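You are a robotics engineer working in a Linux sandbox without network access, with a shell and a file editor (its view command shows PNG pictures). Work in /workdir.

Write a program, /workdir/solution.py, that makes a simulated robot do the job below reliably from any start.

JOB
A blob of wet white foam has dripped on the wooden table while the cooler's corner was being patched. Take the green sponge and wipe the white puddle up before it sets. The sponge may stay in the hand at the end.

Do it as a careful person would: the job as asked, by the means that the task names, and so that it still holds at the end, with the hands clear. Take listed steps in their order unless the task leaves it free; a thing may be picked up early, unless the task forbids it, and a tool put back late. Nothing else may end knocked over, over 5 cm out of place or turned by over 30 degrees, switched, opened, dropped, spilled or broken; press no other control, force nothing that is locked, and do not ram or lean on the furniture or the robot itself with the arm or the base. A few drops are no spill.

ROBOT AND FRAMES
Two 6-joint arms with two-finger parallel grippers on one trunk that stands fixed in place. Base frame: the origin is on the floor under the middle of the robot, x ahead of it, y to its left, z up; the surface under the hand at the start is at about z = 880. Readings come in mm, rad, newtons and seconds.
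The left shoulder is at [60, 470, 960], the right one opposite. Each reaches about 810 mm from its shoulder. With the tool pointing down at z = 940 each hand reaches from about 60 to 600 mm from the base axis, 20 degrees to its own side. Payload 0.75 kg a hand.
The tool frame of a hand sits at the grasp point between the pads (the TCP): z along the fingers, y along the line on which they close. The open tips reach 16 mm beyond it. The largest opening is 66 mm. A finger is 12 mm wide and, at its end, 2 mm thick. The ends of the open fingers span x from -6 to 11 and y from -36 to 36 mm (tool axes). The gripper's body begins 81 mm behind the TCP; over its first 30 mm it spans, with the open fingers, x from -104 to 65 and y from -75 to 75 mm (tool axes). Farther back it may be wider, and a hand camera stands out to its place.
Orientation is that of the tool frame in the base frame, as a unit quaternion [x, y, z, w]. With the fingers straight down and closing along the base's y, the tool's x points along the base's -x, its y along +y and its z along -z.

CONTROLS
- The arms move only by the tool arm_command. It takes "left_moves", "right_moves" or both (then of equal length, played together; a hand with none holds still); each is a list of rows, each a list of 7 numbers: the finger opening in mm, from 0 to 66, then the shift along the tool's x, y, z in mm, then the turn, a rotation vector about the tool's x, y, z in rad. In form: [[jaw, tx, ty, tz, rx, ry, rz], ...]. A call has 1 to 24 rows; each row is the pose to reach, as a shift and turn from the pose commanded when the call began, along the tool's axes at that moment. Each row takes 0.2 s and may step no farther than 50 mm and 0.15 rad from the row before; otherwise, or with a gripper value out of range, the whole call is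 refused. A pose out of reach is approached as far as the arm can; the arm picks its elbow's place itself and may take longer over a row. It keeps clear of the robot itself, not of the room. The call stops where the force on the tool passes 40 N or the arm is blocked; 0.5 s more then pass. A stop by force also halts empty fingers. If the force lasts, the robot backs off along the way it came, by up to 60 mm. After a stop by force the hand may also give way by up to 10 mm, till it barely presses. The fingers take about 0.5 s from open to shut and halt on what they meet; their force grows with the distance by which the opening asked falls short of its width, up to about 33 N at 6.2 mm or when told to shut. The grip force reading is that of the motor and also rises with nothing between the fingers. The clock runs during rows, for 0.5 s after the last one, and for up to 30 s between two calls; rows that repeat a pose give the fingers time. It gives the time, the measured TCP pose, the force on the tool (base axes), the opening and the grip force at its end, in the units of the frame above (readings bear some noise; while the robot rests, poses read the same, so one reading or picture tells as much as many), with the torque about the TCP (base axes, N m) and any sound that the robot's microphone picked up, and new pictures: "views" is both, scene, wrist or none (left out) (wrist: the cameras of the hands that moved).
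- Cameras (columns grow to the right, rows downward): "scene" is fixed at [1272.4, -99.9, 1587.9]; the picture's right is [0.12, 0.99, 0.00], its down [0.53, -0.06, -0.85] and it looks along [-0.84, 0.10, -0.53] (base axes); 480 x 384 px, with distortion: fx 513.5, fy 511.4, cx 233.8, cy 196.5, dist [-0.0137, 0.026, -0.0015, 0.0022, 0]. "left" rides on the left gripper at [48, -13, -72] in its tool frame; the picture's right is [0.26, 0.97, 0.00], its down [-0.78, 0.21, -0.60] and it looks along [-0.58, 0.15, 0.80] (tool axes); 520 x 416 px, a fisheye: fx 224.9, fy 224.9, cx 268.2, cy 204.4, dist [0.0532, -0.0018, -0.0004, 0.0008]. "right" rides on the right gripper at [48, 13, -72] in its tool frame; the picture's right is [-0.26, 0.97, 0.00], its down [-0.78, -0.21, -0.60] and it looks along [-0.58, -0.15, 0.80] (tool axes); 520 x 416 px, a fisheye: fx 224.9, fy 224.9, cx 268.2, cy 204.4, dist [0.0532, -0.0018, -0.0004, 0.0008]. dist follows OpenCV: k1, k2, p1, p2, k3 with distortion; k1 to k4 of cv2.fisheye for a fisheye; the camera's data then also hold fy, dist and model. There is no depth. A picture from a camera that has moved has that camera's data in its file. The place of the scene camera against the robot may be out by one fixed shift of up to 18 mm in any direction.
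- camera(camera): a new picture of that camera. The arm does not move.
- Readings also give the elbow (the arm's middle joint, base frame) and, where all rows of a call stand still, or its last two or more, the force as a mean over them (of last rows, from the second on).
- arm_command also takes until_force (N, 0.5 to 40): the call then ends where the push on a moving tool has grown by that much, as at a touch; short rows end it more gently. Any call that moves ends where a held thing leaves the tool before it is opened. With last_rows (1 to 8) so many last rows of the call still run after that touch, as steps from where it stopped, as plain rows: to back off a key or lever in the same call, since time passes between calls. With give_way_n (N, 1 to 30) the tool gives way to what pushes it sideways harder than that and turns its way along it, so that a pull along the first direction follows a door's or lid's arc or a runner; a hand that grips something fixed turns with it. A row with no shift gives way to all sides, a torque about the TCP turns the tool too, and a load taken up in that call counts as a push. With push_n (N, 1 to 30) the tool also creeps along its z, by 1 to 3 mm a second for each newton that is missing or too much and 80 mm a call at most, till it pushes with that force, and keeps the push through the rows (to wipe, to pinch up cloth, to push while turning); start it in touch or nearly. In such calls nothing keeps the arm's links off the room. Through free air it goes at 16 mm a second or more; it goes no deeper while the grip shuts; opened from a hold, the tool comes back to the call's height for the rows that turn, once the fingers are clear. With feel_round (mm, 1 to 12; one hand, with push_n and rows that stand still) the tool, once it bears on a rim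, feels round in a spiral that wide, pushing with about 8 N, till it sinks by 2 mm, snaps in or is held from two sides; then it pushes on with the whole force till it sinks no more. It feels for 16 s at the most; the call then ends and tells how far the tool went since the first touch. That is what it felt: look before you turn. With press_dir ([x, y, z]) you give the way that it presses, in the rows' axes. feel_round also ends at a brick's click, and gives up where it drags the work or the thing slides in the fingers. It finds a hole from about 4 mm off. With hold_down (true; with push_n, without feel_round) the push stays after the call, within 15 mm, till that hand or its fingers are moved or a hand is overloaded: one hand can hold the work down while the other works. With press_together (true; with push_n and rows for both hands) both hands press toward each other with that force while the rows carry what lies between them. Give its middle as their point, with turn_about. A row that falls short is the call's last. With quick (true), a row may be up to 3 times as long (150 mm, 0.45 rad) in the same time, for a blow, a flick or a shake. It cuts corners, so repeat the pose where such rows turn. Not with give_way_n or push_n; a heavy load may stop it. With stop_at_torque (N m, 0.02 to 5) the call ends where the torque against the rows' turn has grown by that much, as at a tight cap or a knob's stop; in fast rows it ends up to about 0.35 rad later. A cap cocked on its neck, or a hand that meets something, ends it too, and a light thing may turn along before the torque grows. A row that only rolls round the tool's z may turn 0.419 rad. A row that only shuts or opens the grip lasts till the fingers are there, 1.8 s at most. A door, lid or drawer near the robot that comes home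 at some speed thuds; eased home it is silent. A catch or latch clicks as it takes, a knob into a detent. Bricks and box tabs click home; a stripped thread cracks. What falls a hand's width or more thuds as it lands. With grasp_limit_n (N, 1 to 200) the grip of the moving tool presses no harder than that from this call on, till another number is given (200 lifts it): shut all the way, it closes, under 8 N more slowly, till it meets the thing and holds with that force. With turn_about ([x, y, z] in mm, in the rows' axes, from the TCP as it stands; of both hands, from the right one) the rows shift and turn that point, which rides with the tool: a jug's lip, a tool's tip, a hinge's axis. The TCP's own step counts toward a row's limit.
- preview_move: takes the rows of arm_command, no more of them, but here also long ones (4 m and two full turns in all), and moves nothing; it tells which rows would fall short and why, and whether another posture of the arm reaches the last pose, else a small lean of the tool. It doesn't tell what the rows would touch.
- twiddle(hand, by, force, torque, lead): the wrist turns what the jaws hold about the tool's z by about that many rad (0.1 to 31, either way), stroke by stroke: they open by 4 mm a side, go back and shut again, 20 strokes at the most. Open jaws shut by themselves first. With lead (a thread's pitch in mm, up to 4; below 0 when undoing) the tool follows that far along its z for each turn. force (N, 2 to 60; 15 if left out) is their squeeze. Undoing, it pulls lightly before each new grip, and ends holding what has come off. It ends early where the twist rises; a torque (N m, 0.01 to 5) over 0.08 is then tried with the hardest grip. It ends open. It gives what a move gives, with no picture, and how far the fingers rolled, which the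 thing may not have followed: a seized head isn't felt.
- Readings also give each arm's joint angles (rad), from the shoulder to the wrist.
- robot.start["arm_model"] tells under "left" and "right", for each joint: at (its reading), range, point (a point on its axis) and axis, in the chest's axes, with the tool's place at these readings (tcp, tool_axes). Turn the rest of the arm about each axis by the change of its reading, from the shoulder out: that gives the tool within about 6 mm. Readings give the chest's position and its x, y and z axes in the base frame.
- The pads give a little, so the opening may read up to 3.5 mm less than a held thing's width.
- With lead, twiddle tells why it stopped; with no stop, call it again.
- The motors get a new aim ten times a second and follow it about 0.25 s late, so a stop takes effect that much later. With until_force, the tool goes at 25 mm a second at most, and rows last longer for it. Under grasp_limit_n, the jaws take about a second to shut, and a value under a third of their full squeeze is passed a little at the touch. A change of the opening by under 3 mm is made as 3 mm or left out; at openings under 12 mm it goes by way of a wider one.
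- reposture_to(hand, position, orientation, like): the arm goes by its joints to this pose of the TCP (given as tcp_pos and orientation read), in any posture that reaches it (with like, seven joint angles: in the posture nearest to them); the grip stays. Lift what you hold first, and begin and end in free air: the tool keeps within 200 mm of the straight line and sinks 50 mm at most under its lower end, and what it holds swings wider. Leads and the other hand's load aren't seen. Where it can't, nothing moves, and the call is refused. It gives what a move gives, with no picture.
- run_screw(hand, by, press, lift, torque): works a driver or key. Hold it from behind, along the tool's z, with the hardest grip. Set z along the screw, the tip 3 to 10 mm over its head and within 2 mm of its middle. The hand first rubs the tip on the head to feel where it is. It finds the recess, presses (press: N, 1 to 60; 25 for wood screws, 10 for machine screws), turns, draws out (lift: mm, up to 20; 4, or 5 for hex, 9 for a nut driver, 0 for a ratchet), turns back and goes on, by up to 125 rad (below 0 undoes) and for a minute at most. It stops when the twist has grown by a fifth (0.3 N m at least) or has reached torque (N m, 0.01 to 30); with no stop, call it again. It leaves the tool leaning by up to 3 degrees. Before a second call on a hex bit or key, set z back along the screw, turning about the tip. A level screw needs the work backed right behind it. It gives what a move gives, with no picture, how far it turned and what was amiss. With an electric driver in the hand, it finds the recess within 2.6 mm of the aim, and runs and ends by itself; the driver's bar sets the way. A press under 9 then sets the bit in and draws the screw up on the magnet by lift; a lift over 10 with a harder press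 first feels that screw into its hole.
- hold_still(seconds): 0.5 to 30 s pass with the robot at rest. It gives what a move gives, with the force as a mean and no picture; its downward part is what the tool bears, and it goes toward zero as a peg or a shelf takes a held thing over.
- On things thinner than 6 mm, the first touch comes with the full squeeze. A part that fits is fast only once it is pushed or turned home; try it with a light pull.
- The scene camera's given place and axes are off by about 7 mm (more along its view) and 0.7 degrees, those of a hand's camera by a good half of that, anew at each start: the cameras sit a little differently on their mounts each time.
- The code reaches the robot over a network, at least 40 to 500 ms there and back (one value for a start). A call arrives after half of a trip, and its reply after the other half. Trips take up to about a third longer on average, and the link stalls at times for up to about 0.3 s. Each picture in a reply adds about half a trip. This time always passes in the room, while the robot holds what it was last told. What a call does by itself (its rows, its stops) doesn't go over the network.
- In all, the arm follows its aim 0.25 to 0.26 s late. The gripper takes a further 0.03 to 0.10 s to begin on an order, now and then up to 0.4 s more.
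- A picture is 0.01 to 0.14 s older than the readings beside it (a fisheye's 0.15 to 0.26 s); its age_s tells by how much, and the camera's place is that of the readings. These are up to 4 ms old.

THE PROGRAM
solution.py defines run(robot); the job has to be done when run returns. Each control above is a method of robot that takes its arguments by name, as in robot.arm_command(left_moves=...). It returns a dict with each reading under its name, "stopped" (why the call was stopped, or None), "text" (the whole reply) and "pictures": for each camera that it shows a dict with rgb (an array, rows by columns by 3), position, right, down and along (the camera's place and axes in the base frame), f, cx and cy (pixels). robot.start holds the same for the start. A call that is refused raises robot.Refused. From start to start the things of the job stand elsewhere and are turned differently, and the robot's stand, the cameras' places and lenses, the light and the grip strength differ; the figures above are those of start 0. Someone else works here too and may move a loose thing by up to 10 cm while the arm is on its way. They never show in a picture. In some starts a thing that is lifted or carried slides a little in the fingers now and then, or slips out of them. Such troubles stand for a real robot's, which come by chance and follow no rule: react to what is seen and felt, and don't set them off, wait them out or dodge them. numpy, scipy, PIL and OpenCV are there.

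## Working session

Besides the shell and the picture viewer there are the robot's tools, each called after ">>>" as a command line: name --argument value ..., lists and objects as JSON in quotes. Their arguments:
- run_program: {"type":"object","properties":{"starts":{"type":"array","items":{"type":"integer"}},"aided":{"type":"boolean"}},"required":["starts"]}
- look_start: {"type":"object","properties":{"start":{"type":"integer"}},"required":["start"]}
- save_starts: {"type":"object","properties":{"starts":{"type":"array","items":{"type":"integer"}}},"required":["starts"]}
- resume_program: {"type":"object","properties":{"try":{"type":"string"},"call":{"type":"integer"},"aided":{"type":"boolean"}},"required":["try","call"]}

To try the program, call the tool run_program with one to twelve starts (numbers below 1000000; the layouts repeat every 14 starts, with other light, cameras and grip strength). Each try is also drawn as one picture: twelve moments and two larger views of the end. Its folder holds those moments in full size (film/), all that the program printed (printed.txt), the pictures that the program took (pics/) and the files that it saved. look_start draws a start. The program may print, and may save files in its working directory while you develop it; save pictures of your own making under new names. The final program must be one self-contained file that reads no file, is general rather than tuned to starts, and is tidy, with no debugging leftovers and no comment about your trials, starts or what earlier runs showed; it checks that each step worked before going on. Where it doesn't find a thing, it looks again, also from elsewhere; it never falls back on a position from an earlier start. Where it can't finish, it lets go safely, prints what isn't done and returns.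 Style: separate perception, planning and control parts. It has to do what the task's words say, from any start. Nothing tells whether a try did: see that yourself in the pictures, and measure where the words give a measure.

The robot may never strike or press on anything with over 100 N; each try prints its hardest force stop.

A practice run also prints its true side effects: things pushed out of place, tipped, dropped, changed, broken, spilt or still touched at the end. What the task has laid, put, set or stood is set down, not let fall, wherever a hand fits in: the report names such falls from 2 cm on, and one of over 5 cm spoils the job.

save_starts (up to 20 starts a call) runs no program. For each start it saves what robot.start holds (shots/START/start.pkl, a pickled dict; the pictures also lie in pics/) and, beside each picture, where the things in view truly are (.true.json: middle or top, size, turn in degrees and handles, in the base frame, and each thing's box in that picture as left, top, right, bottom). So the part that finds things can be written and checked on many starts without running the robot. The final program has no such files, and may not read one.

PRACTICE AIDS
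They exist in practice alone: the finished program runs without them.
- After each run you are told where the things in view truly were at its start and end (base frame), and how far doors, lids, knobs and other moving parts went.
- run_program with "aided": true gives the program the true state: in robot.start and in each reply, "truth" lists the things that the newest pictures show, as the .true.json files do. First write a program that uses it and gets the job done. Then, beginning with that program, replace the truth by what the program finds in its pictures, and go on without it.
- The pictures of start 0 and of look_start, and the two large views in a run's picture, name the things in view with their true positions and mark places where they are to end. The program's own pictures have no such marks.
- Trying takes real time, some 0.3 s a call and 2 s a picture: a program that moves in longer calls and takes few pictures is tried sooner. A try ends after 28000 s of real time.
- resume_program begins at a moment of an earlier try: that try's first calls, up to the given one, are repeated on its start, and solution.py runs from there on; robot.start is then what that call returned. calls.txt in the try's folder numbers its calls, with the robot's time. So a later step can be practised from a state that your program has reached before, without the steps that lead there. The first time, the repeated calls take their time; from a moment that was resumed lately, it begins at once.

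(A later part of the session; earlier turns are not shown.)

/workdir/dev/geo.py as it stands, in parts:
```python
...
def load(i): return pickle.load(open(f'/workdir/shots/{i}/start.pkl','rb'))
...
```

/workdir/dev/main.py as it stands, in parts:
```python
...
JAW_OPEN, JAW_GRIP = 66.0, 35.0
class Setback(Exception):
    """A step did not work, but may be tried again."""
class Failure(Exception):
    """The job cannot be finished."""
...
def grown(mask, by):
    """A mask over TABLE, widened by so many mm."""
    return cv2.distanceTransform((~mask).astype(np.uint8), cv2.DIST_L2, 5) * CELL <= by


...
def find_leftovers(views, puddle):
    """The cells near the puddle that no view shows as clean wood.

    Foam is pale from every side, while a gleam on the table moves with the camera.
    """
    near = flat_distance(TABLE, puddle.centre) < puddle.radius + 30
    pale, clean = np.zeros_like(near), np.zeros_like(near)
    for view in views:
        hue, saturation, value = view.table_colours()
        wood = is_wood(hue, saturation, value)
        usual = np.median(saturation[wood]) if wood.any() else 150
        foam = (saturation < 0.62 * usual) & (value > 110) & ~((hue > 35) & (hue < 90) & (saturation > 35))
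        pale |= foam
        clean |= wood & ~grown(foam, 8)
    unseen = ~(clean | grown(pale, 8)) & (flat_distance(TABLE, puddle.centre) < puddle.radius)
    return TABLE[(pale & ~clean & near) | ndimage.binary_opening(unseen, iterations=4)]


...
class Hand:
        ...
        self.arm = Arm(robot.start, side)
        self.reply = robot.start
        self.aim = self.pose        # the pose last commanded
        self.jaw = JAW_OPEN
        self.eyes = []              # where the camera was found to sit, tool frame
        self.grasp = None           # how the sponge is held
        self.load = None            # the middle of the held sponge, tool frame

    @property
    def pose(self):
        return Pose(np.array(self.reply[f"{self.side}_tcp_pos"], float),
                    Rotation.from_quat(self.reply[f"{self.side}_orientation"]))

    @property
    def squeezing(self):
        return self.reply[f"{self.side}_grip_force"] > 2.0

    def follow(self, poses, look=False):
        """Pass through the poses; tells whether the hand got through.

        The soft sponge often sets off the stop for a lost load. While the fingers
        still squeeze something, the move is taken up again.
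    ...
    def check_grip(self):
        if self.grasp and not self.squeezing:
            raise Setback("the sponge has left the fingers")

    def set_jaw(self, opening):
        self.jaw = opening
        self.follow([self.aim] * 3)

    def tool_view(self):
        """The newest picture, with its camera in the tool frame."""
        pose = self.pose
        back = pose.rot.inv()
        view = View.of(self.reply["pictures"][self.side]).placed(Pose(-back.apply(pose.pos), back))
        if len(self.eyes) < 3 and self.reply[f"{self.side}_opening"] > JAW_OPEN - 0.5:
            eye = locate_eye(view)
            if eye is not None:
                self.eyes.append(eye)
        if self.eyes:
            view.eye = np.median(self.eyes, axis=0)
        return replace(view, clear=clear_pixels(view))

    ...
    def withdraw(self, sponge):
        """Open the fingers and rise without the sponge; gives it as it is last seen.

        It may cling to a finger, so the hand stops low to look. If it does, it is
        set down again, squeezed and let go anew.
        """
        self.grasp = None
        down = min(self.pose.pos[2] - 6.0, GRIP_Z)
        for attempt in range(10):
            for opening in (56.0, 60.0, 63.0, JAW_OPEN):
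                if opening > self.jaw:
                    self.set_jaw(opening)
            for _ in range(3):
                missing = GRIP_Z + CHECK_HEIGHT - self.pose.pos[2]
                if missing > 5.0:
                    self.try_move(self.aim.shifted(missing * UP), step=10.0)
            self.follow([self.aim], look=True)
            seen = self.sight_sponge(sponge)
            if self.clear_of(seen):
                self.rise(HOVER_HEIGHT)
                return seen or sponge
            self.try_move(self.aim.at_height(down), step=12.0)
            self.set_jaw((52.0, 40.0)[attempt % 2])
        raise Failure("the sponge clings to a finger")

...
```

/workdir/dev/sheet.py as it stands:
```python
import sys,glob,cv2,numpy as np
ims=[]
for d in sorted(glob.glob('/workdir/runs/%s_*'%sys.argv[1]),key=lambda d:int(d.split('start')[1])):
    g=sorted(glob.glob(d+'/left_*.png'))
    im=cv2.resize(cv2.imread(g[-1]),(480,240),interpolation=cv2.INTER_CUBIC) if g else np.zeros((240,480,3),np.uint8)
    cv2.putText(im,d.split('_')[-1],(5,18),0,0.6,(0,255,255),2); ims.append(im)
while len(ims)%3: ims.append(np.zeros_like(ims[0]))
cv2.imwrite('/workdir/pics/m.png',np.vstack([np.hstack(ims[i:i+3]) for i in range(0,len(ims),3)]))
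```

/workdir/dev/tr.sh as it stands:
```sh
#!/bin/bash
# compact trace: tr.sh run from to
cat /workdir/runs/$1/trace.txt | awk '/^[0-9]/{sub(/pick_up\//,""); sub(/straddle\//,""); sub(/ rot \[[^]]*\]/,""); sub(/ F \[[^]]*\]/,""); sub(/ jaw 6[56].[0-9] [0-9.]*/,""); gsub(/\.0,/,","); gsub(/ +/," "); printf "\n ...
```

>>> run_program --starts '[21,22,23,24,25,26,27]' --aided true

```text
start 21: the program ran to its end; ended at 108 s after 50 calls; force stops 0; side effects: none; picture: runs/024_start21/film.png
truly, at the start (base frame, mm): sponge middle [300.0, -11.0, 896.0]; cooler latch middle [654.0, 412.0, 944.0], turned to -0.0 degrees (shut 0.0, open 90.0); sanding block middle [600.0, -150.0, 895.0], turned -80.0 degrees; hanging loop middle [684.0, 237.0, 883.0]; bench brush middle [708.0, 85.0, 903.0], turned -86.0 degrees
truly, at the end (base frame, mm): sponge middle [415.0, 5.0, 954.0]; crumb of old foam middle [625.0, 90.0, 883.0], turned 30.0 degrees; sanding block middle [600.0, -150.0, 895.0], turned -80.0 degrees; bench brush middle [708.0, 85.0, 903.0], turned -86.0 degrees; hanging loop middle [684.0, 237.0, 883.0]; cotton rag middle [611.0, -400.0, 881.0], its own corners [[540.0, -300.0, 881.0], [527.0, -487.0, 882.0], [677.0, -492.0, 888.0], [687.0, -310.0, 883.0]], 95% lying open; plastic spreader middle [814.0, -88.0, 884.0], turned 28.0 degrees
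truly, parts that move: cooler latch turns from 0 (shut) to 90 (open) degrees: -0 at the start, -0 to -0 on the way, -0 at the end; drain end carrying handle turns from 0 (shut) to 168 (open) degrees: -0 at the start, -0 to -0 on the way, -0 at the end; cooler lid turns from 0 (shut) to 100 (open) degrees: -0 at the start, -0 to -0 on the way, -0 at the end
The puddle is wiped up; the sponge is still in the hand.
calls 49 t 107.7

start 22: the program ran to its end; ended at 74 s after 38 calls; force stops 0; side effects: none; picture: runs/024_start22/film.png
truly, at the start (base frame, mm): sponge middle [369.0, -49.0, 896.0]; sanding block middle [650.0, -250.0, 895.0], turned -80.0 degrees
truly, at the end (base frame, mm): sponge middle [451.0, 91.0, 961.0]; crumb of old foam middle [675.0, -10.0, 883.0], turned 30.0 degrees; cooler latch middle [705.0, 312.0, 944.0], turned to -0.0 degrees (shut 0.0, open 90.0); bench brush middle [758.0, -15.0, 903.0], turned -86.0 degrees; sanding block middle [650.0, -250.0, 895.0], turned -80.0 degrees
truly, parts that move: cooler latch turns from 0 (shut) to 90 (open) degrees: -0 at the start, -0 to -0 on the way, -0 at the end; drain end carrying handle turns from 0 (shut) to 168 (open) degrees: -0 at the start, -0 to -0 on the way, -0 at the end
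The puddle is wiped up; the sponge is still in the hand.
calls 37 t 73.5

start 23: the program ran to its end; ended at 72 s after 38 calls; force stops 0; side effects: none; picture: runs/024_start23/film.png
truly, at the start (base frame, mm): sponge middle [365.0, -42.0, 896.0]; sanding block middle [650.0, -200.0, 895.0], turned -80.0 degrees
truly, at the end (base frame, mm): sponge middle [464.0, -37.0, 964.0]; crumb of old foam middle [675.0, 40.0, 883.0], turned 30.0 degrees; sanding block middle [650.0, -200.0, 895.0], turned -80.0 degrees; bench brush middle [758.0, 35.0, 903.0], turned -86.0 degrees; hanging loop middle [734.0, 187.0, 883.0]; cotton rag middle [661.0, -450.0, 881.0], its own corners [[590.0, -350.0, 881.0], [577.0, -537.0, 882.0], [727.0, -542.0, 888.0], [737.0, -360.0, 883.0]], 95% lying open
truly, parts that move: cooler latch turns from 0 (shut) to 90 (open) degrees: -0 at the start, -0 to -0 on the way, -0 at the end; drain end carrying handle turns from 0 (shut) to 168 (open) degrees: -0 at the start, -0 to -0 on the way, -0 at the end; cooler lid turns from 0 (shut) to 100 (open) degrees: -0 at the start, -0 to -0 on the way, -0 at the end
The puddle is wiped up; the sponge is still in the hand.
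calls 38 t 72.0

start 24: the program ran to its end; ended at 86 s after 38 calls; force stops 0; side effects: none; picture: runs/024_start24/film.png
truly, at the start (base frame, mm): sponge middle [486.0, -186.0, 896.0]; sanding block middle [600.0, -250.0, 895.0], turned -80.0 degrees; hanging loop middle [684.0, 137.0, 883.0]
truly, at the end (base frame, mm): sponge middle [405.0, 92.0, 953.0]; crumb of old foam middle [625.0, -10.0, 883.0], turned 30.0 degrees; hanging loop middle [684.0, 137.0, 883.0]; cooler latch middle [655.0, 312.0, 944.0], turned to -0.0 degrees (shut 0.0, open 90.0); bench brush middle [708.0, -15.0, 903.0], turned -86.0 degrees; sanding block middle [600.0, -250.0, 895.0], turned -80.0 degrees
truly, parts that move: cooler latch turns from 0 (shut) to 90 (open) degrees: -0 at the start, -0 to -0 on the way, -0 at the end; drain end carrying handle turns from 0 (shut) to 168 (open) degrees: -0 at the start, -0 to -0 on the way, -0 at the end
The puddle is wiped up; the sponge is still in the hand.
calls 37 t 85.4

start 25: the program ran to its end; ended at 144 s after 70 calls; force stops 0; side effects: none; picture: runs/024_start25/film.png
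truly, at the start (base frame, mm): sponge middle [534.0, -96.0, 896.0]; sanding block middle [650.0, -200.0, 895.0], turned -80.0 degrees; crumb of old foam middle [675.0, 40.0, 883.0], turned 30.0 degrees
truly, at the end (base frame, mm): sponge middle [462.0, -48.0, 958.0]; crumb of old foam middle [675.0, 40.0, 883.0], turned 30.0 degrees; sanding block middle [650.0, -200.0, 895.0], turned -80.0 degrees; bench brush middle [758.0, 35.0, 903.0], turned -86.0 degrees; hanging loop middle [734.0, 187.0, 883.0]; cotton rag middle [661.0, -450.0, 881.0], its own corners [[590.0, -350.0, 881.0], [577.0, -537.0, 882.0], [727.0, -542.0, 888.0], [737.0, -360.0, 883.0]], 95% lying open; plastic spreader middle [864.0, -138.0, 884.0], turned 28.0 degrees
truly, parts that move: cooler latch turns from 0 (shut) to 90 (open) degrees: -0 at the start, -0 to -0 on the way, -0 at the end; drain end carrying handle turns from 0 (shut) to 168 (open) degrees: -0 at the start, -0 to -0 on the way, -0 at the end; cooler lid turns from 0 (shut) to 100 (open) degrees: -0 at the start, -0 to -0 on the way, -0 at the end
The puddle is wiped up; the sponge is still in the hand.
calls 70 t 143.4

start 26: the program ran to its end; ended at 66 s after 34 calls; force stops 0; side effects: none; picture: runs/024_start26/film.png
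truly, at the start (base frame, mm): sponge middle [387.0, -265.0, 896.0]; sanding block middle [650.0, -250.0, 895.0], turned -80.0 degrees
truly, at the end (base frame, mm): sponge middle [459.0, 95.0, 940.0]; crumb of old foam middle [675.0, -10.0, 883.0], turned 30.0 degrees; hanging loop middle [734.0, 137.0, 883.0]; cooler latch middle [705.0, 312.0, 944.0], turned to -0.0 degrees (shut 0.0, open 90.0); bench brush middle [758.0, -15.0, 903.0], turned -86.0 degrees; sanding block middle [650.0, -250.0, 895.0], turned -80.0 degrees
truly, parts that move: cooler latch turns from 0 (shut) to 90 (open) degrees: -0 at the start, -0 to -0 on the way, -0 at the end; drain end carrying handle turns from 0 (shut) to 168 (open) degrees: -0 at the start, -0 to -0 on the way, -0 at the end
The puddle is wiped up; the sponge is still in the hand.
calls 34 t 65.7

start 27: the program ran to its end; ended at 123 s after 60 calls; force stops 0; side effects: none; picture: runs/024_start27/film.png
truly, at the start (base frame, mm): sponge middle [355.0, -84.0, 896.0]; sanding block middle [650.0, -250.0, 895.0], turned -80.0 degrees
truly, at the end (base frame, mm): sponge middle [451.0, 97.0, 954.0]; crumb of old foam middle [675.0, -10.0, 883.0], turned 30.0 degrees; hanging loop middle [734.0, 137.0, 883.0]; cooler latch middle [704.0, 312.0, 944.0], turned to -0.0 degrees (shut 0.0, open 90.0); bench brush middle [758.0, -15.0, 903.0], turned -86.0 degrees; sanding block middle [650.0, -250.0, 895.0], turned -80.0 degrees
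truly, parts that move: cooler latch turns from 0 (shut) to 90 (open) degrees: -0 at the start, -0 to -0 on the way, -0 at the end; drain end carrying handle turns from 0 (shut) to 168 (open) degrees: -0 at the start, -0 to -0 on the way, -0 at the end
The puddle is wiped up; the sponge is still in the hand.
calls 59 t 122.6
```

```bash
cd /workdir; python dev/summ.py 024; grep -h "clear " runs/024_*/trace.txt | sort | uniq -c; cp pics/m.png pics/m023.png; python dev/sheet.py 024; cp dev/main.py dev/main_v3.py
```

```text
024_start21 t108 l puddle ['502.4 92.7'] left ['0'] drift [10.] moved 11 hooks 0 stops 14 gf 3.5-12.0 |  
024_start22 t74 r puddle ['549.7 -2.1'] left ['0'] drift [5.] moved 8 hooks 0 stops 1 gf 8.7-10.9 |  
024_start23 t72 l puddle ['549.2 52.1'] left ['0'] drift [3.] moved 7 hooks 0 stops 4 gf 3.7-10.7 |  
024_start24 t85 r puddle ['507. 6.7'] left ['0'] drift [10.] moved 8 hooks 0 stops 2 gf 6.1-10.4 |  
024_start25 t143 lr puddle ['551.9 52.4'] left ['0'] drift [4. 0. 3.] moved 9 hooks 1 stops 3 gf 8.6-11.2 |  
024_start26 t66 r puddle ['553.9 2.7'] left ['0'] drift [5.] moved 3 hooks 0 stops 1 gf 7.2-10.1 |  
024_start27 t123 r puddle ['550.4 -0.9'] left ['12'] drift [7. 8.] moved 6 hooks 0 stops 1 gf 7.5-11.0 |  
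      1      clear False False
      2      clear True True
```

View /workdir/runs/023_start19/film.png

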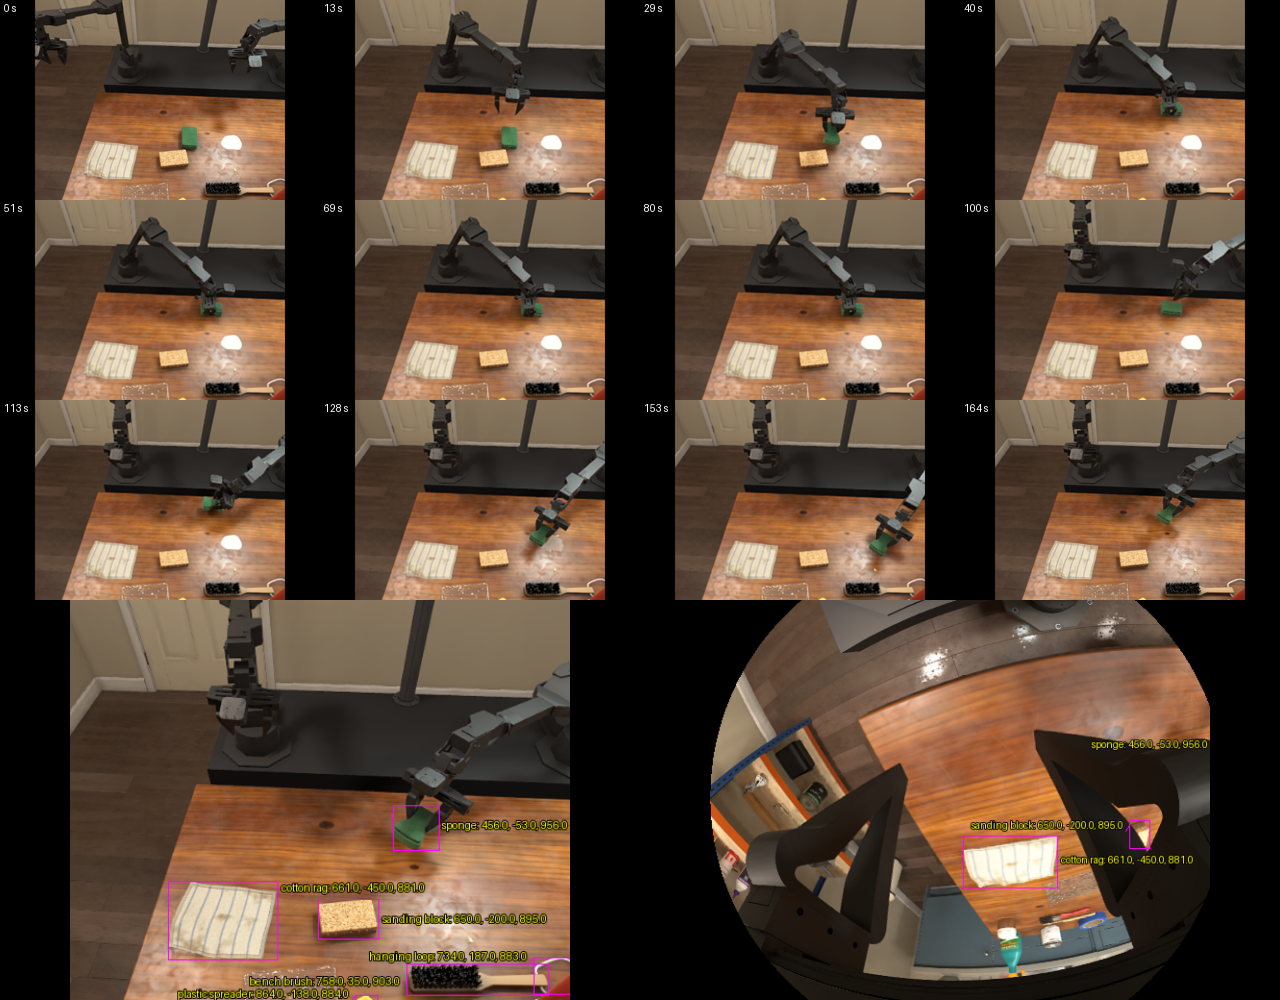

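```bash
cd /workdir; cat dev/sheet.py; ls runs | tail -3; diff dev/main.py dev/main_v3.py && echo same
```

```text
import sys,glob,cv2,numpy as np
ims=[]
for d in sorted(glob.glob('/workdir/runs/%s_*'%sys.argv[1]),key=lambda d:int(d.split('start')[1])):
    g=sorted(glob.glob(d+'/left_*.png'))
    im=cv2.resize(cv2.imread(g[-1]),(480,240),interpolation=cv2.INTER_CUBIC) if g else np.zeros((240,480,3),np.uint8)
    cv2.putText(im,d.split('_')[-1],(5,18),0,0.6,(0,255,255),2); ims.append(im)
while len(ims)%3: ims.append(np.zeros_like(ims[0]))
cv2.imwrite('/workdir/pics/m.png',np.vstack([np.hstack(ims[i:i+3]) for i in range(0,len(ims),3)]))
024_start25
024_start26
024_start27
same
```

View /workdir/pics/m023.png

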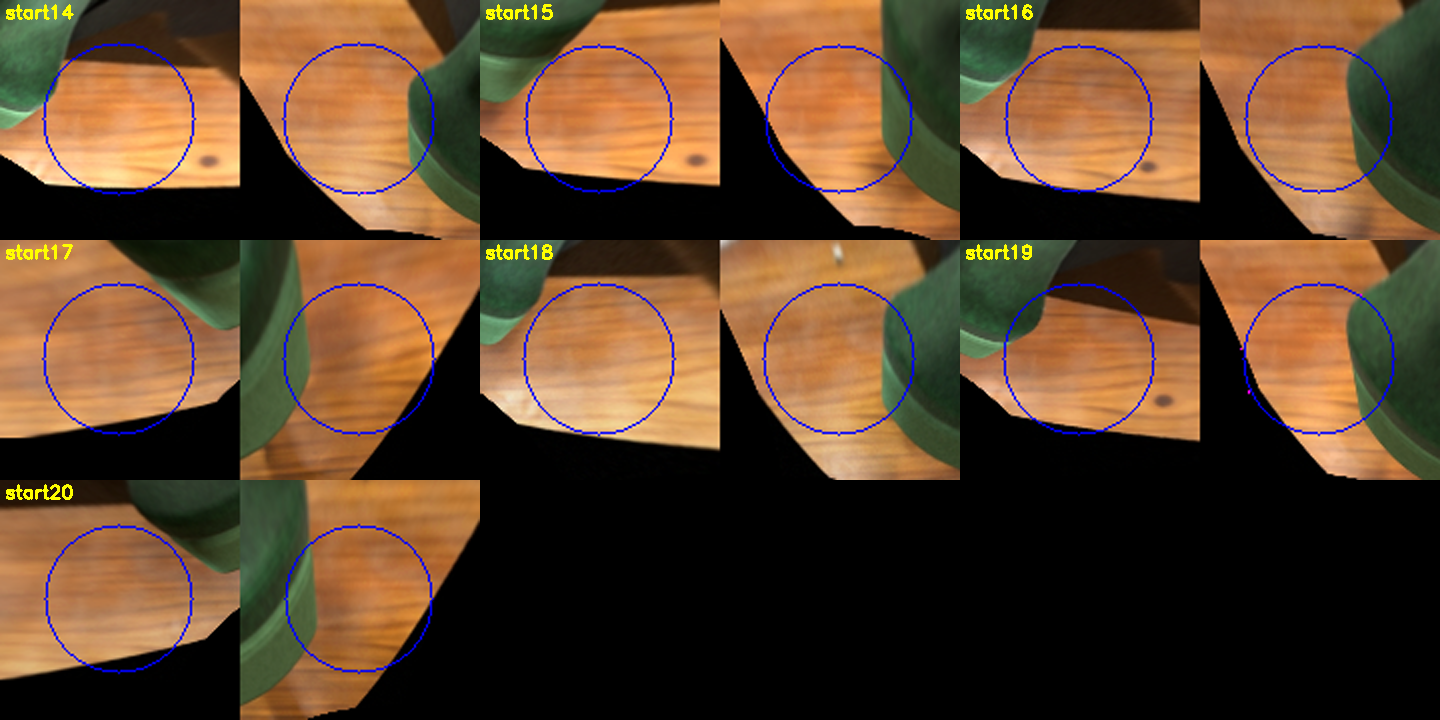

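View /workdir/pics/m.png

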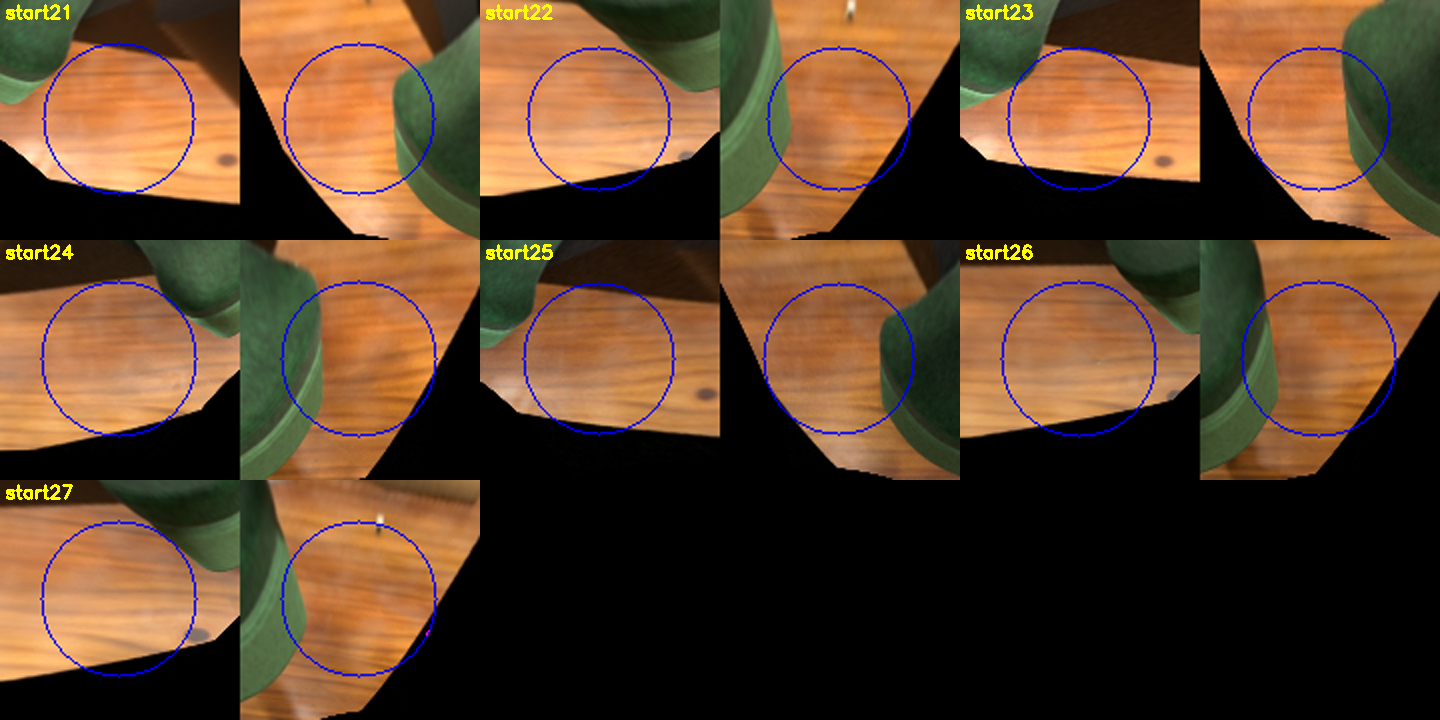

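```bash
cd /workdir; W=210 dev/tr.sh 024_start21 12 49 | sed 's/STOP/\n      STOP/' | cut -c1-170
```

```text
12 28.5 l straddle aim [308.9 -17.3 898.3] err [ 1.3 -0.7 6.2] T [308, -18, 896.0] 912.0
13 30.4 l set_jaw aim [308.9 -17.3 898.3] err [ 0.7 -1.6 5.4] jaw 36.0 8.7 
      STOP stopped in row 2 (left hand): the held thing left the tool; the comman T [308, -19, 897.0] 913.0
14 31.6 l set_jaw aim [308.9 -17.3 898.3] err [ 0.3 -1.3 5. ] jaw 36.7 8.2 T [307, -19, 896.0] 913.0
15 33.5 l pick_up aim [308.9 -17.3 962.5] err [ -1.3 0.3 -16.7] jaw 36.7 8.4 T [305, -17, 937.0] 955.0
16 36.9 l wipe aim [463.5 58.4 962. ] err [ -1.2 -0.8 -14.8] jaw 36.7 8.1 T [469, 59, 933.0] 952.0
17 38.3 l wipe/press_down aim [463.5 58.4 918. ] err [ 0.1 -0. 10.5] jaw 36.7 8.3 T [471, 61, 915.0] 932.0
18 39.6 l wipe/press_down aim [463.5 58.4 899.5] err [ 0.8 -1. 11.1] jaw 36.7 8.0 T [472, 60, 898.0] 915.0
19 41.1 l wipe/press_down aim [463.5 58.4 892.5] err [ 1.4 -2.1 13.6] jaw 36.4 9.3 T [472, 59, 896.0] 913.0
20 42.2 l wipe/press_down aim [463.5 58.4 885.5] err [ 2. -2.5 19.5] jaw 36.4 10.0 T [472, 59, 896.0] 913.0
21 43.2 l wipe/press_down aim [463.5 58.4 878.5] err [ 3. -3.4 24.7] jaw 36.4 10.3 T [473, 59, 896.0] 913.0
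22 45.7 l wipe aim [540. 148.2 878.5] err [ -8.6 -19.9 23. ] jaw 36.7 11.0 T [536, 128, 896.0] 913.0
23 47.8 l wipe aim [457. 50.8 878.5] err [65.7 67.2 25. ] jaw 36.4 8.9 
      STOP stopped in row 6 (left hand): the held thing left the tool; the comman T [529, 120, 896.0] 913.0
24 50.5 l wipe aim [457. 50.8 878.5] err [29.1 21.8 25. ] jaw 35.6 9.4 
      STOP stopped in row 6 (left hand): the held thing left the tool; the comman T [494, 76, 896.0] 914.0
25 51.7 l wipe aim [457. 50.8 878.5] err [17.1 8.4 24.5] jaw 36.0 6.8 T [482, 64, 896.0] 914.0
26 54.9 l wipe aim [550. 139.1 878.5] err [ -9.7 -22.6 22.5] jaw 37.1 10.8 T [545, 116, 896.0] 913.0
27 57.4 l wipe aim [468.4 44.7 878.5] err [43.9 38.8 24.4] jaw 36.4 8.4 
      STOP stopped in row 7 (left hand): the held thing left the tool; the comman T [520, 86, 896.0] 913.0
28 59.4 l wipe aim [468.4 44.7 878.5] err [15.5 8.5 24.5] jaw 36.4 9.4 T [492, 57, 896.0] 914.0
29 62.0 l wipe aim [523.9 166.9 878.5] err [ -9.4 -23.2 22.3] jaw 36.4 11.6 T [519, 143, 896.0] 914.0
30 64.3 l wipe aim [439.9 67.8 878.5] err [67.6 67.5 24.3] jaw 35.6 10.2 
      STOP stopped in row 5 (left hand): the held thing left the tool; the comman T [515, 138, 896.0] 913.0
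31 67.0 l wipe aim [439.9 67.8 878.5] err [33.9 25.4 24.9] jaw 36.7 8.4 
      STOP stopped in row 6 (left hand): the held thing left the tool; the comman T [482, 97, 896.0] 913.0
32 68.7 l wipe aim [439.9 67.8 878.5] err [20.8 11.2 24.4] jaw 35.6 5.4 T [469, 84, 896.0] 914.0
33 71.4 l wipe aim [542.9 163. 878.5] err [-11.4 -23.9 22.3] jaw 36.7 12.0 T [536, 139, 896.0] 913.0
34 73.9 l wipe aim [444.4 48.1 878.5] err [55.4 53.5 24.2] jaw 37.8 8.8 
      STOP stopped in row 8 (left hand): the held thing left the tool; the comman T [506, 104, 896.0] 913.0
35 76.2 l wipe aim [444.4 48.1 878.5] err [29.7 20.1 24.8] jaw 37.8 7.5 
      STOP stopped in row 5 (left hand): the held thing left the tool; the comman T [481, 72, 896.0] 913.0
36 77.4 l wipe aim [444.4 48.1 878.5] err [22. 12. 24.5] jaw 35.6 5.9 T [474, 65, 896.0] 913.0
37 80.9 l wipe aim [552.8 146.3 878.5] err [-10.4 -22.2 22.9] jaw 36.0 8.7 
      STOP stopped in row 10 (left hand): the held thing left the tool; the comma T [547, 125, 896.0] 913.0
38 82.7 l wipe aim [552.8 146.3 878.5] err [ -6.5 -16.8 22.6] jaw 37.1 10.2 T [551, 129, 896.0] 913.0
39 85.1 l wipe aim [461.3 41.3 878.5] err [65.9 66.9 24.2] jaw 34.9 9.7 
      STOP stopped in row 6 (left hand): the held thing left the tool; the comman T [534, 111, 896.0] 913.0
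40 87.9 l wipe aim [461.3 41.3 878.5] err [20.1 11.5 24.5] jaw 36.0 3.5 T [489, 57, 896.0] 913.0
41 90.5 l wipe aim [522.4 165. 878.5] err [-12.1 -26.1 22.2] jaw 36.4 9.7 T [515, 139, 896.0] 913.0
42 92.9 l wipe aim [434.5 64.7 878.5] err [70.1 68.2 24. ] jaw 35.6 9.7 
      STOP stopped in row 5 (left hand): the held thing left the tool; the comman T [511, 136, 896.0] 913.0
43 94.8 l wipe aim [434.5 64.7 878.5] err [44.5 38.4 24.7] jaw 38.2 8.3 
      STOP stopped in row 5 (left hand): the held thing left the tool; the comman T [486, 106, 896.0] 913.0
44 96.3 l wipe aim [434.5 64.7 878.5] err [44. 37.3 24.8] jaw 37.1 8.0 
      STOP stopped in row 2 (left hand): the held thing left the tool; the comman T [485, 105, 896.0] 913.0
45 98.4 l wipe aim [434.5 64.7 878.5] err [23.5 15.2 24.5] jaw 35.6 9.5 
      STOP stopped in row 4 (left hand): the held thing left the tool; the comman T [465, 84, 896.0] 913.0
46 100.1 l wipe aim [434.5 64.7 878.5] err [19.1 9.9 24.2] jaw 35.6 5.7 T [461, 79, 896.0] 913.0
47 102.0 l wipe aim [434.5 64.7 962. ] err [ -0. 3.2 -17.1] jaw 36.7 8.6 T [441, 70, 934.0] 951.0
48 104.4 l inspect aim [548. 234.7 962. ] err [-0.8 -1.4 -6.1] jaw 36.7 7.9 T [552, 232, 946.0] 964.0
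49 107.7 l inspect aim [407.1 0. 962. ] err [-0.2 3. 3.7] jaw 36.7 8.2 T [415, 6, 954.0] 971.0 leftovers 0 
```

```bash
cd /workdir; W=220 dev/tr.sh 023_start19 14 58 | sed 's/hand_over\/put_down\///' | cut -c1-190
```

```text
14 29.3 r pick_up aim [ 544.6 -126.5 964.1] err [ 0.2 -3.4 -21.7] jaw 36.7 7.8 T [546, -128, 931.0] 949.0
15 32.6 r hand_over aim [377.5 -22.5 962. ] err [ 3.4 -3.3 -28.8] jaw 36.7 7.5 T [380, -22, 921.0] 940.0
16 33.9 r press_down aim [377.5 -22.5 918. ] err [ 1.6 -2.6 -9.3] jaw 36.8 7.7 T [378, -22, 897.0] 915.0
17 34.7 r press_down aim [377.5 -22.5 911. ] err [ 2. -2.1 -5. ] jaw 36.9 7.5 T [378, -21, 896.0] 913.0
18 37.1 r withdraw/set_jaw aim [377.5 -22.5 911. ] err [ 2.3 -2.2 -5.1] jaw 56.8 2.0 T [379, -21, 896.0] 912.0
19 38.4 r withdraw/set_jaw aim [377.5 -22.5 911. ] err [ 2.3 -2.3 -5. ] jaw 60.4 1.7 T [379, -21, 896.0] 912.0
20 40.0 r withdraw/set_jaw aim [377.5 -22.5 911. ] err [ 2.4 -2.4 -4.9] jaw 63.5 0.4 T [379, -21, 896.0] 912.0
21 41.3 r withdraw/set_jaw aim [377.5 -22.5 911. ] err [ 2.4 -2.4 -4.9] jaw 63.5 0.1 T [379, -21, 896.0] 912.0
22 42.7 r withdraw aim [377.5 -22.5 950.9] err [ -0.5 -3.6 -27.1] jaw 63.5 0.4 T [376, -23, 913.0] 931.0
23 44.0 r withdraw aim [377.5 -22.5 973.1] err [ -0.2 -3.4 -34.1] jaw 63.5 0.0 T [376, -23, 929.0] 947.0
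24 44.9 r withdraw aim [377.5 -22.5 980.1] err [ -0.1 -3.3 -34.2] jaw 63.5 0.7 T [376, -23, 936.0] 954.0
25 46.0 r withdraw aim [377.5 -22.5 980.1] err [ -0.1 -3.2 -33.4] jaw 63.5 0.2 T [376, -22, 936.0] 955.0 sponge None  clear False False
26 48.3 r withdraw aim [377.5 -22.5 900. ] err [ 1.6 -2.2 -1.7] jaw 63.0 0.0 T [378, -21, 896.0] 912.0
27 49.7 r withdraw/set_jaw aim [377.5 -22.5 900. ] err [ 3.9 -2.5 -2.1] jaw 53.3 4.2 T [380, -21, 896.0] 912.0
28 51.4 r withdraw/set_jaw aim [377.5 -22.5 900. ] err [ 3.7 -2.4 -2. ] jaw 55.0 3.6 T [380, -21, 896.0] 912.0
29 52.9 r withdraw/set_jaw aim [377.5 -22.5 900. ] err [ 3.7 -2.4 -1.9] jaw 60.4 0.8 T [381, -21, 896.0] 912.0
30 54.1 r withdraw/set_jaw aim [377.5 -22.5 900. ] err [ 3.7 -2.5 -1.9] jaw 60.4 1.1 T [381, -21, 896.0] 912.0
31 55.6 r withdraw/set_jaw aim [377.5 -22.5 900. ] err [ 3.7 -2.5 -1.9] T [381, -21, 896.0] 912.0
32 57.3 r withdraw aim [377.5 -22.5 947.9] err [ 0.3 -6.2 -32. ] T [377, -23, 896.0] 912.0
33 58.8 r withdraw aim [377.5 -22.5 978. ] err [ 1.4 -3.3 -34.6] T [372, -20, 905.0] 930.0
34 59.8 r withdraw aim [377.5 -22.5 978. ] err [ 1.1 -3.3 -33.9] T [372, -20, 906.0] 931.0 sponge None  clear False False
35 62.0 r withdraw aim [377.5 -22.5 900. ] err [ 2.9 -3.2 -2. ] T [379, -19, 896.0] 912.0
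36 63.5 r withdraw/set_jaw aim [377.5 -22.5 900. ] err [ 5.8 -3.8 -2. ] jaw 42.2 9.9 T [383, -19, 896.0] 913.0
37 66.1 r withdraw/set_jaw aim [377.5 -22.5 900. ] err [ 5.8 -3.7 -1.8] jaw 54.9 3.4 T [383, -19, 896.0] 912.0
38 67.5 r withdraw/set_jaw aim [377.5 -22.5 900. ] err [ 5.9 -3.8 -1.8] jaw 60.4 1.2 T [383, -19, 896.0] 912.0
39 69.2 r withdraw/set_jaw aim [377.5 -22.5 900. ] err [ 5.9 -3.8 -1.7] jaw 63.5 0.5 T [383, -19, 896.0] 912.0
40 70.5 r withdraw/set_jaw aim [377.5 -22.5 900. ] err [ 5.9 -3.8 -1.7] jaw 63.5 0.3 T [383, -19, 896.0] 912.0
41 72.3 r withdraw aim [377.5 -22.5 947.7] err [ 0.1 -5.2 -29.8] jaw 63.5 0.1 T [377, -21, 916.0] 934.0
42 73.6 r withdraw aim [377.5 -22.5 975.8] err [ 0.4 -3.4 -34.7] jaw 63.5 0.1 T [377, -19, 939.0] 957.0
43 74.7 r withdraw aim [377.5 -22.5 975.8] err [ 0.3 -3.5 -33.8] jaw 63.5 0.3 T [377, -19, 940.0] 958.0 sponge None  clear False False
44 76.9 r withdraw aim [377.5 -22.5 900. ] err [ 2.9 -2. -1.8] jaw 62.8 0.1 T [379, -17, 896.0] 912.0
45 78.3 r withdraw/set_jaw aim [377.5 -22.5 900. ] err [ 5.1 -2.1 -1.9] jaw 53.2 4.5 T [382, -18, 896.0] 912.0
46 80.5 r withdraw/set_jaw aim [377.5 -22.5 900. ] err [ 5. -2.1 -1.8] jaw 55.2 3.2 T [382, -18, 896.0] 912.0
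47 82.3 r withdraw/set_jaw aim [377.5 -22.5 900. ] err [ 5.1 -2.1 -1.6] jaw 60.0 1.0 T [382, -18, 897.0] 912.0
48 84.0 r withdraw/set_jaw aim [377.5 -22.5 900. ] err [ 5.2 -2.1 -1.6] jaw 63.1 0.6 T [382, -18, 896.0] 912.0
49 85.3 r withdraw/set_jaw aim [377.5 -22.5 900. ] err [ 5.3 -2.1 -1.5] T [382, -18, 896.0] 912.0
50 86.9 r withdraw aim [377.5 -22.5 947.5] err [ -0.5 -6.3 -34.1] T [376, -18, 903.0] 925.0
51 88.4 r withdraw aim [377.5 -22.5 980.1] err [ 0.2 -3.2 -34.7] T [377, -20, 896.0] 912.0
52 89.4 r withdraw aim [377.5 -22.5 980.1] err [ 0.3 -3. -33.6] T [377, -20, 896.0] 912.0 sp '86.1', ([ 0.4, -0. ]), '0.15')  A [-0.4 0.5 18.4] tw 3.8 ro 2.5 clear True True
53 90.4 r withdraw/rise aim [377.5 -22.5 994. ] err [ 0.5 -2.4 -34.2] T [377, -20, 896.0] 912.0
54 93.7 r approach/make_room aim [ 300. -432.5 1080. ] err [ 4.4 1.6 -1.9] T [377, -20, 896.0] 912.0
55 97.3 l approach aim [367.4 36.6 999. ] err [0. 4.8 2.1] T [377, -20, 896.0] 912.0 sp '83.4', ([1.1, 2.3]), '0.10')  A [ 65.2 -49.7 70.4] tw -3.2 ro -2.3
56 99.6 l go aim [348.5 -23.7 973.2] err [1.6 0.1 8. ] T [377, -20, 896.0] 912.0 sp '263.7', ([0.7, 3.1]), '0.19')  A [ 2.8 19. 42.6] tw -0.8 ro 14.8
57 101.0 l go aim [350.5 -20.2 950. ] err [0.2 0.4 8.5] T [377, -20, 896.0] 912.0 sp '263.1', ([1.2, 2.3]), '0.16')  A [-0.9 18.8 19.1] tw 0.3 ro 15.7
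58 102.4 l go aim [361.4 -21.2 936.6] err [-2.1 1.4 4.4] T [377, -20, 896.0] 912.0 sp '263.5', ([1.1, 2.7]), '0.26')  A [-1.8 10.4 1.2] tw -0.2 ro 15.0
```

```bash
cd /workdir; for r in 023_start14 024_start25; do echo $r; W=220 dev/tr.sh $r 14 50 | grep -E "withdraw" | sed 's/hand_over\/put_down\///' | cut -c1-150 | head -12; done; grep -c . /dev/null; grep -h "withdraw/set_jaw" runs/02[134]_*/trace.txt | sed 's/.*jaw \([0-9.]*\) .*/\1/' | sort -n | uniq -c | tr '\n' ';'
```

```text
023_start14
19 37.6 r withdraw/set_jaw aim [388.3 -73.8 895.9] err [0.4 1.5 7.7] jaw 54.9 3.5 T [385, -67, 896.0] 912.0
20 38.9 r withdraw/set_jaw aim [388.3 -73.8 895.9] err [0.4 1.5 7.3] jaw 60.2 1.2 T [385, -67, 896.0] 912.0
21 40.1 r withdraw/set_jaw aim [388.3 -73.8 895.9] err [0.1 1.3 6. ] jaw 63.5 0.2 T [385, -67, 896.0] 912.0
22 41.4 r withdraw/set_jaw aim [388.3 -73.8 895.9] err [-0. 1.3 5.7] jaw 63.5 0.4 T [385, -67, 896.0] 912.0
23 43.1 r withdraw aim [388.3 -73.8 940.3] err [ -1. -0.9 -14.8] jaw 63.5 0.8 T [384, -70, 919.0] 936.0
24 44.4 r withdraw aim [388.3 -73.8 960.8] err [ -1. 0.2 -19.1] jaw 63.5 0.6 T [385, -69, 935.0] 953.0
25 45.5 r withdraw aim [388.3 -73.8 960.8] err [ -0.7 0.8 -17.4] jaw 63.5 0.7 T [385, -69, 937.0] 954.0 sponge None  clear False False
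26 47.5 r withdraw aim [388.3 -73.8 900.8] err [0.1 1.8 5.7] jaw 63.5 0.3 T [385, -67, 900.0] 916.0
27 49.1 r withdraw/set_jaw aim [388.3 -73.8 900.8] err [-0.8 2.1 4.7] jaw 51.7 3.8 STOP stopped in row 2 (right hand): the held thing left the tool; t
28 50.2 r withdraw/set_jaw aim [388.3 -73.8 900.8] err [-0.2 2. 3.9] jaw 51.7 4.6 T [384, -67, 898.0] 914.0
29 51.6 r withdraw/set_jaw aim [388.3 -73.8 900.8] err [0.1 1.7 3.8] jaw 56.6 2.2 T [384, -67, 898.0] 915.0
30 53.0 r withdraw/set_jaw aim [388.3 -73.8 900.8] err [0.3 1. 3.7] jaw 60.0 1.6 T [385, -68, 898.0] 914.0
024_start25
20 41.0 r withdraw/set_jaw aim [405.8 -25. 892.6] err [ 2. 2.2 10.8] jaw 56.4 2.9 T [405, -15, 896.0] 912.0
21 43.2 r withdraw/set_jaw aim [405.8 -25. 892.6] err [ 2.1 2.2 11. ] jaw 58.5 2.5 T [405, -15, 896.0] 912.0
22 44.6 r withdraw/set_jaw aim [405.8 -25. 892.6] err [ 2.1 2.2 11. ] jaw 63.6 0.3 T [405, -15, 896.0] 912.0
23 46.0 r withdraw/set_jaw aim [405.8 -25. 892.6] err [ 2.1 2.3 10.9] jaw 63.6 0.7 T [405, -15, 896.0] 912.0
24 47.8 r withdraw aim [405.8 -25. 935.1] err [ -0.7 -1.2 -19.1] jaw 63.6 0.1 T [402, -18, 908.0] 925.0
25 49.2 r withdraw aim [405.8 -25. 965.1] err [ -1.7 -2.2 -18. ] jaw 63.6 0.0 T [401, -18, 939.0] 956.0
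26 50.3 r withdraw aim [405.8 -25. 965.1] err [ -1.5 -2.3 -17.2] jaw 63.6 0.8 T [401, -18, 940.0] 957.0 sponge None  clear False False
27 52.5 r withdraw aim [405.8 -25. 901.4] err [2. 1.2 8.7] jaw 63.6 0.1 T [405, -16, 902.0] 918.0
28 54.2 r withdraw/set_jaw aim [405.8 -25. 901.4] err [2. 0.8 6.5] jaw 50.3 5.0 STOP stopped in row 1 (right hand): the held thing left the tool; the 
29 55.6 r withdraw/set_jaw aim [405.8 -25. 901.4] err [0.9 1.9 7.1] jaw 50.3 5.2 T [404, -15, 901.0] 918.0
30 57.0 r withdraw/set_jaw aim [405.8 -25. 901.4] err [-0.7 1.7 6.5] jaw 55.1 3.3 T [402, -15, 900.0] 918.0
31 63.2 r withdraw/set_jaw aim [405.8 -25. 901.4] err [-0.6 1.5 4.9] jaw 60.5 1.6 T [403, -16, 899.0] 916.0
0
      1 42.2;      2 50.3;      2 51.7;      1 53.2;      1 53.3;      1 54.8;      2 54.9;      1 55.0;      1 55.1;      1 55.2;      1 56.2;      1 56.4;      1 56.5;      1 56.6;      1 56.8;      1 56.9;      1 58.5;      1 59.9;      3 60.0;      1 60.1;      1 60.2;      5 60.4;      2 60.5;      1 62.8;      1 63.0;      2 63.1;      1 63.2;      1 63.3;      6 63.5;      2 63.6;      1 65.2;      1 65.6;      1 65.9;      4 66.0;      1 66.1;
```

```bash
cd /workdir; python - <<'EOF'
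p='dev/main.py'; s=open(p).read()
def rep(a,b):
    global s
    assert s.count(a)==1,(a,s.count(a)); s=s.replace(a,b)
rep('''            for opening in (56.0, 60.0, 63.0, JAW_OPEN):
                if opening > self.jaw:
                    self.set_jaw(opening)
''','''            self.open_jaw()
''')
rep('''        self.follow([self.aim] * 3)
''','''        self.follow([self.aim] * 3)

    def open_jaw(self):
        """Open all the way, in two steps so that the sponge swells gently."""
        for _ in range(3):
            if self.opening < JAW_OPEN - 1.2:
                self.set_jaw(56.0)
                self.set_jaw(JAW_OPEN)
        if self.opening < JAW_OPEN - 1.2:
            raise Failure(f"the {self.side} fingers do not open")
''')
rep('''    @property
    def squeezing(self):''','''    @property
    def opening(self):
        return self.reply[f"{self.side}_opening"]

    @property
    def squeezing(self):''')
rep('''self.reply[f"{self.side}_opening"] > JAW_OPEN - 0.5''','''self.opening > JAW_OPEN - 0.5''')
rep('''        if self.grasp and not self.squeezing:
            raise Setback("the sponge has left the fingers")
''','''        """The grip force dips when the sponge shifts, so a low one is read again at rest."""
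        if self.grasp and not self.squeezing:
            self.follow([self.aim] * 2, look="pictures" in self.reply and bool(self.reply["pictures"]))
            if not self.squeezing:
                raise Setback("the sponge has left the fingers")
''')
rep('''        pale |= foam
''','''        pale |= foam & ~grown(value < 40, 4)
''')
open(p,'w').write(s)
EOF
python - <<'EOF'
import pickle
L=pickle.load(open('/workdir/runs/024_start21/log.pkl','rb'))
print([ (i+1,list(r['pictures'].keys()) if 'pictures' in r else None) for i,r in enumerate(L)][10:17]); print(L[22].keys()); print(L[22]['stopped'])
EOF
```

```text
[(11, []), (12, []), (13, []), (14, []), (15, ['left']), (16, []), (17, [])]
dict_keys(['stopped', 'time_s', 'left_tcp_pos', 'left_orientation', 'left_wrist_force', 'left_moment', 'left_opening', 'left_grip_force', 'left_joint angles', 'left_elbow', 'right_tcp_pos', 'right_orientation', 'right_wrist_force', 'right_moment', 'right_opening', 'right_grip_force', 'right_joint angles', 'right_elbow', "left joints allow a turn about the tool's z of", 'chest position', 'chest axes', 'stopped in row 6 (left hand)', 'truth', 'pictures', 'tag', 'side', 'aim', 'eyes'])
stopped in row 6 (left hand): the held thing left the tool; the commanded pose is now the measured one
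```

```bash
cd /workdir; sed -i 's/look="pictures" in self.reply and bool(self.reply\["pictures"\]))/look=bool(self.reply["pictures"]))/' dev/main.py; grep -n 'look=bool' dev/main.py; cat dev/main.py dev/hook.py > solution.py; python -c "import solution"
```

```text
625:            self.follow([self.aim] * 2, look=bool(self.reply["pictures"]))
```

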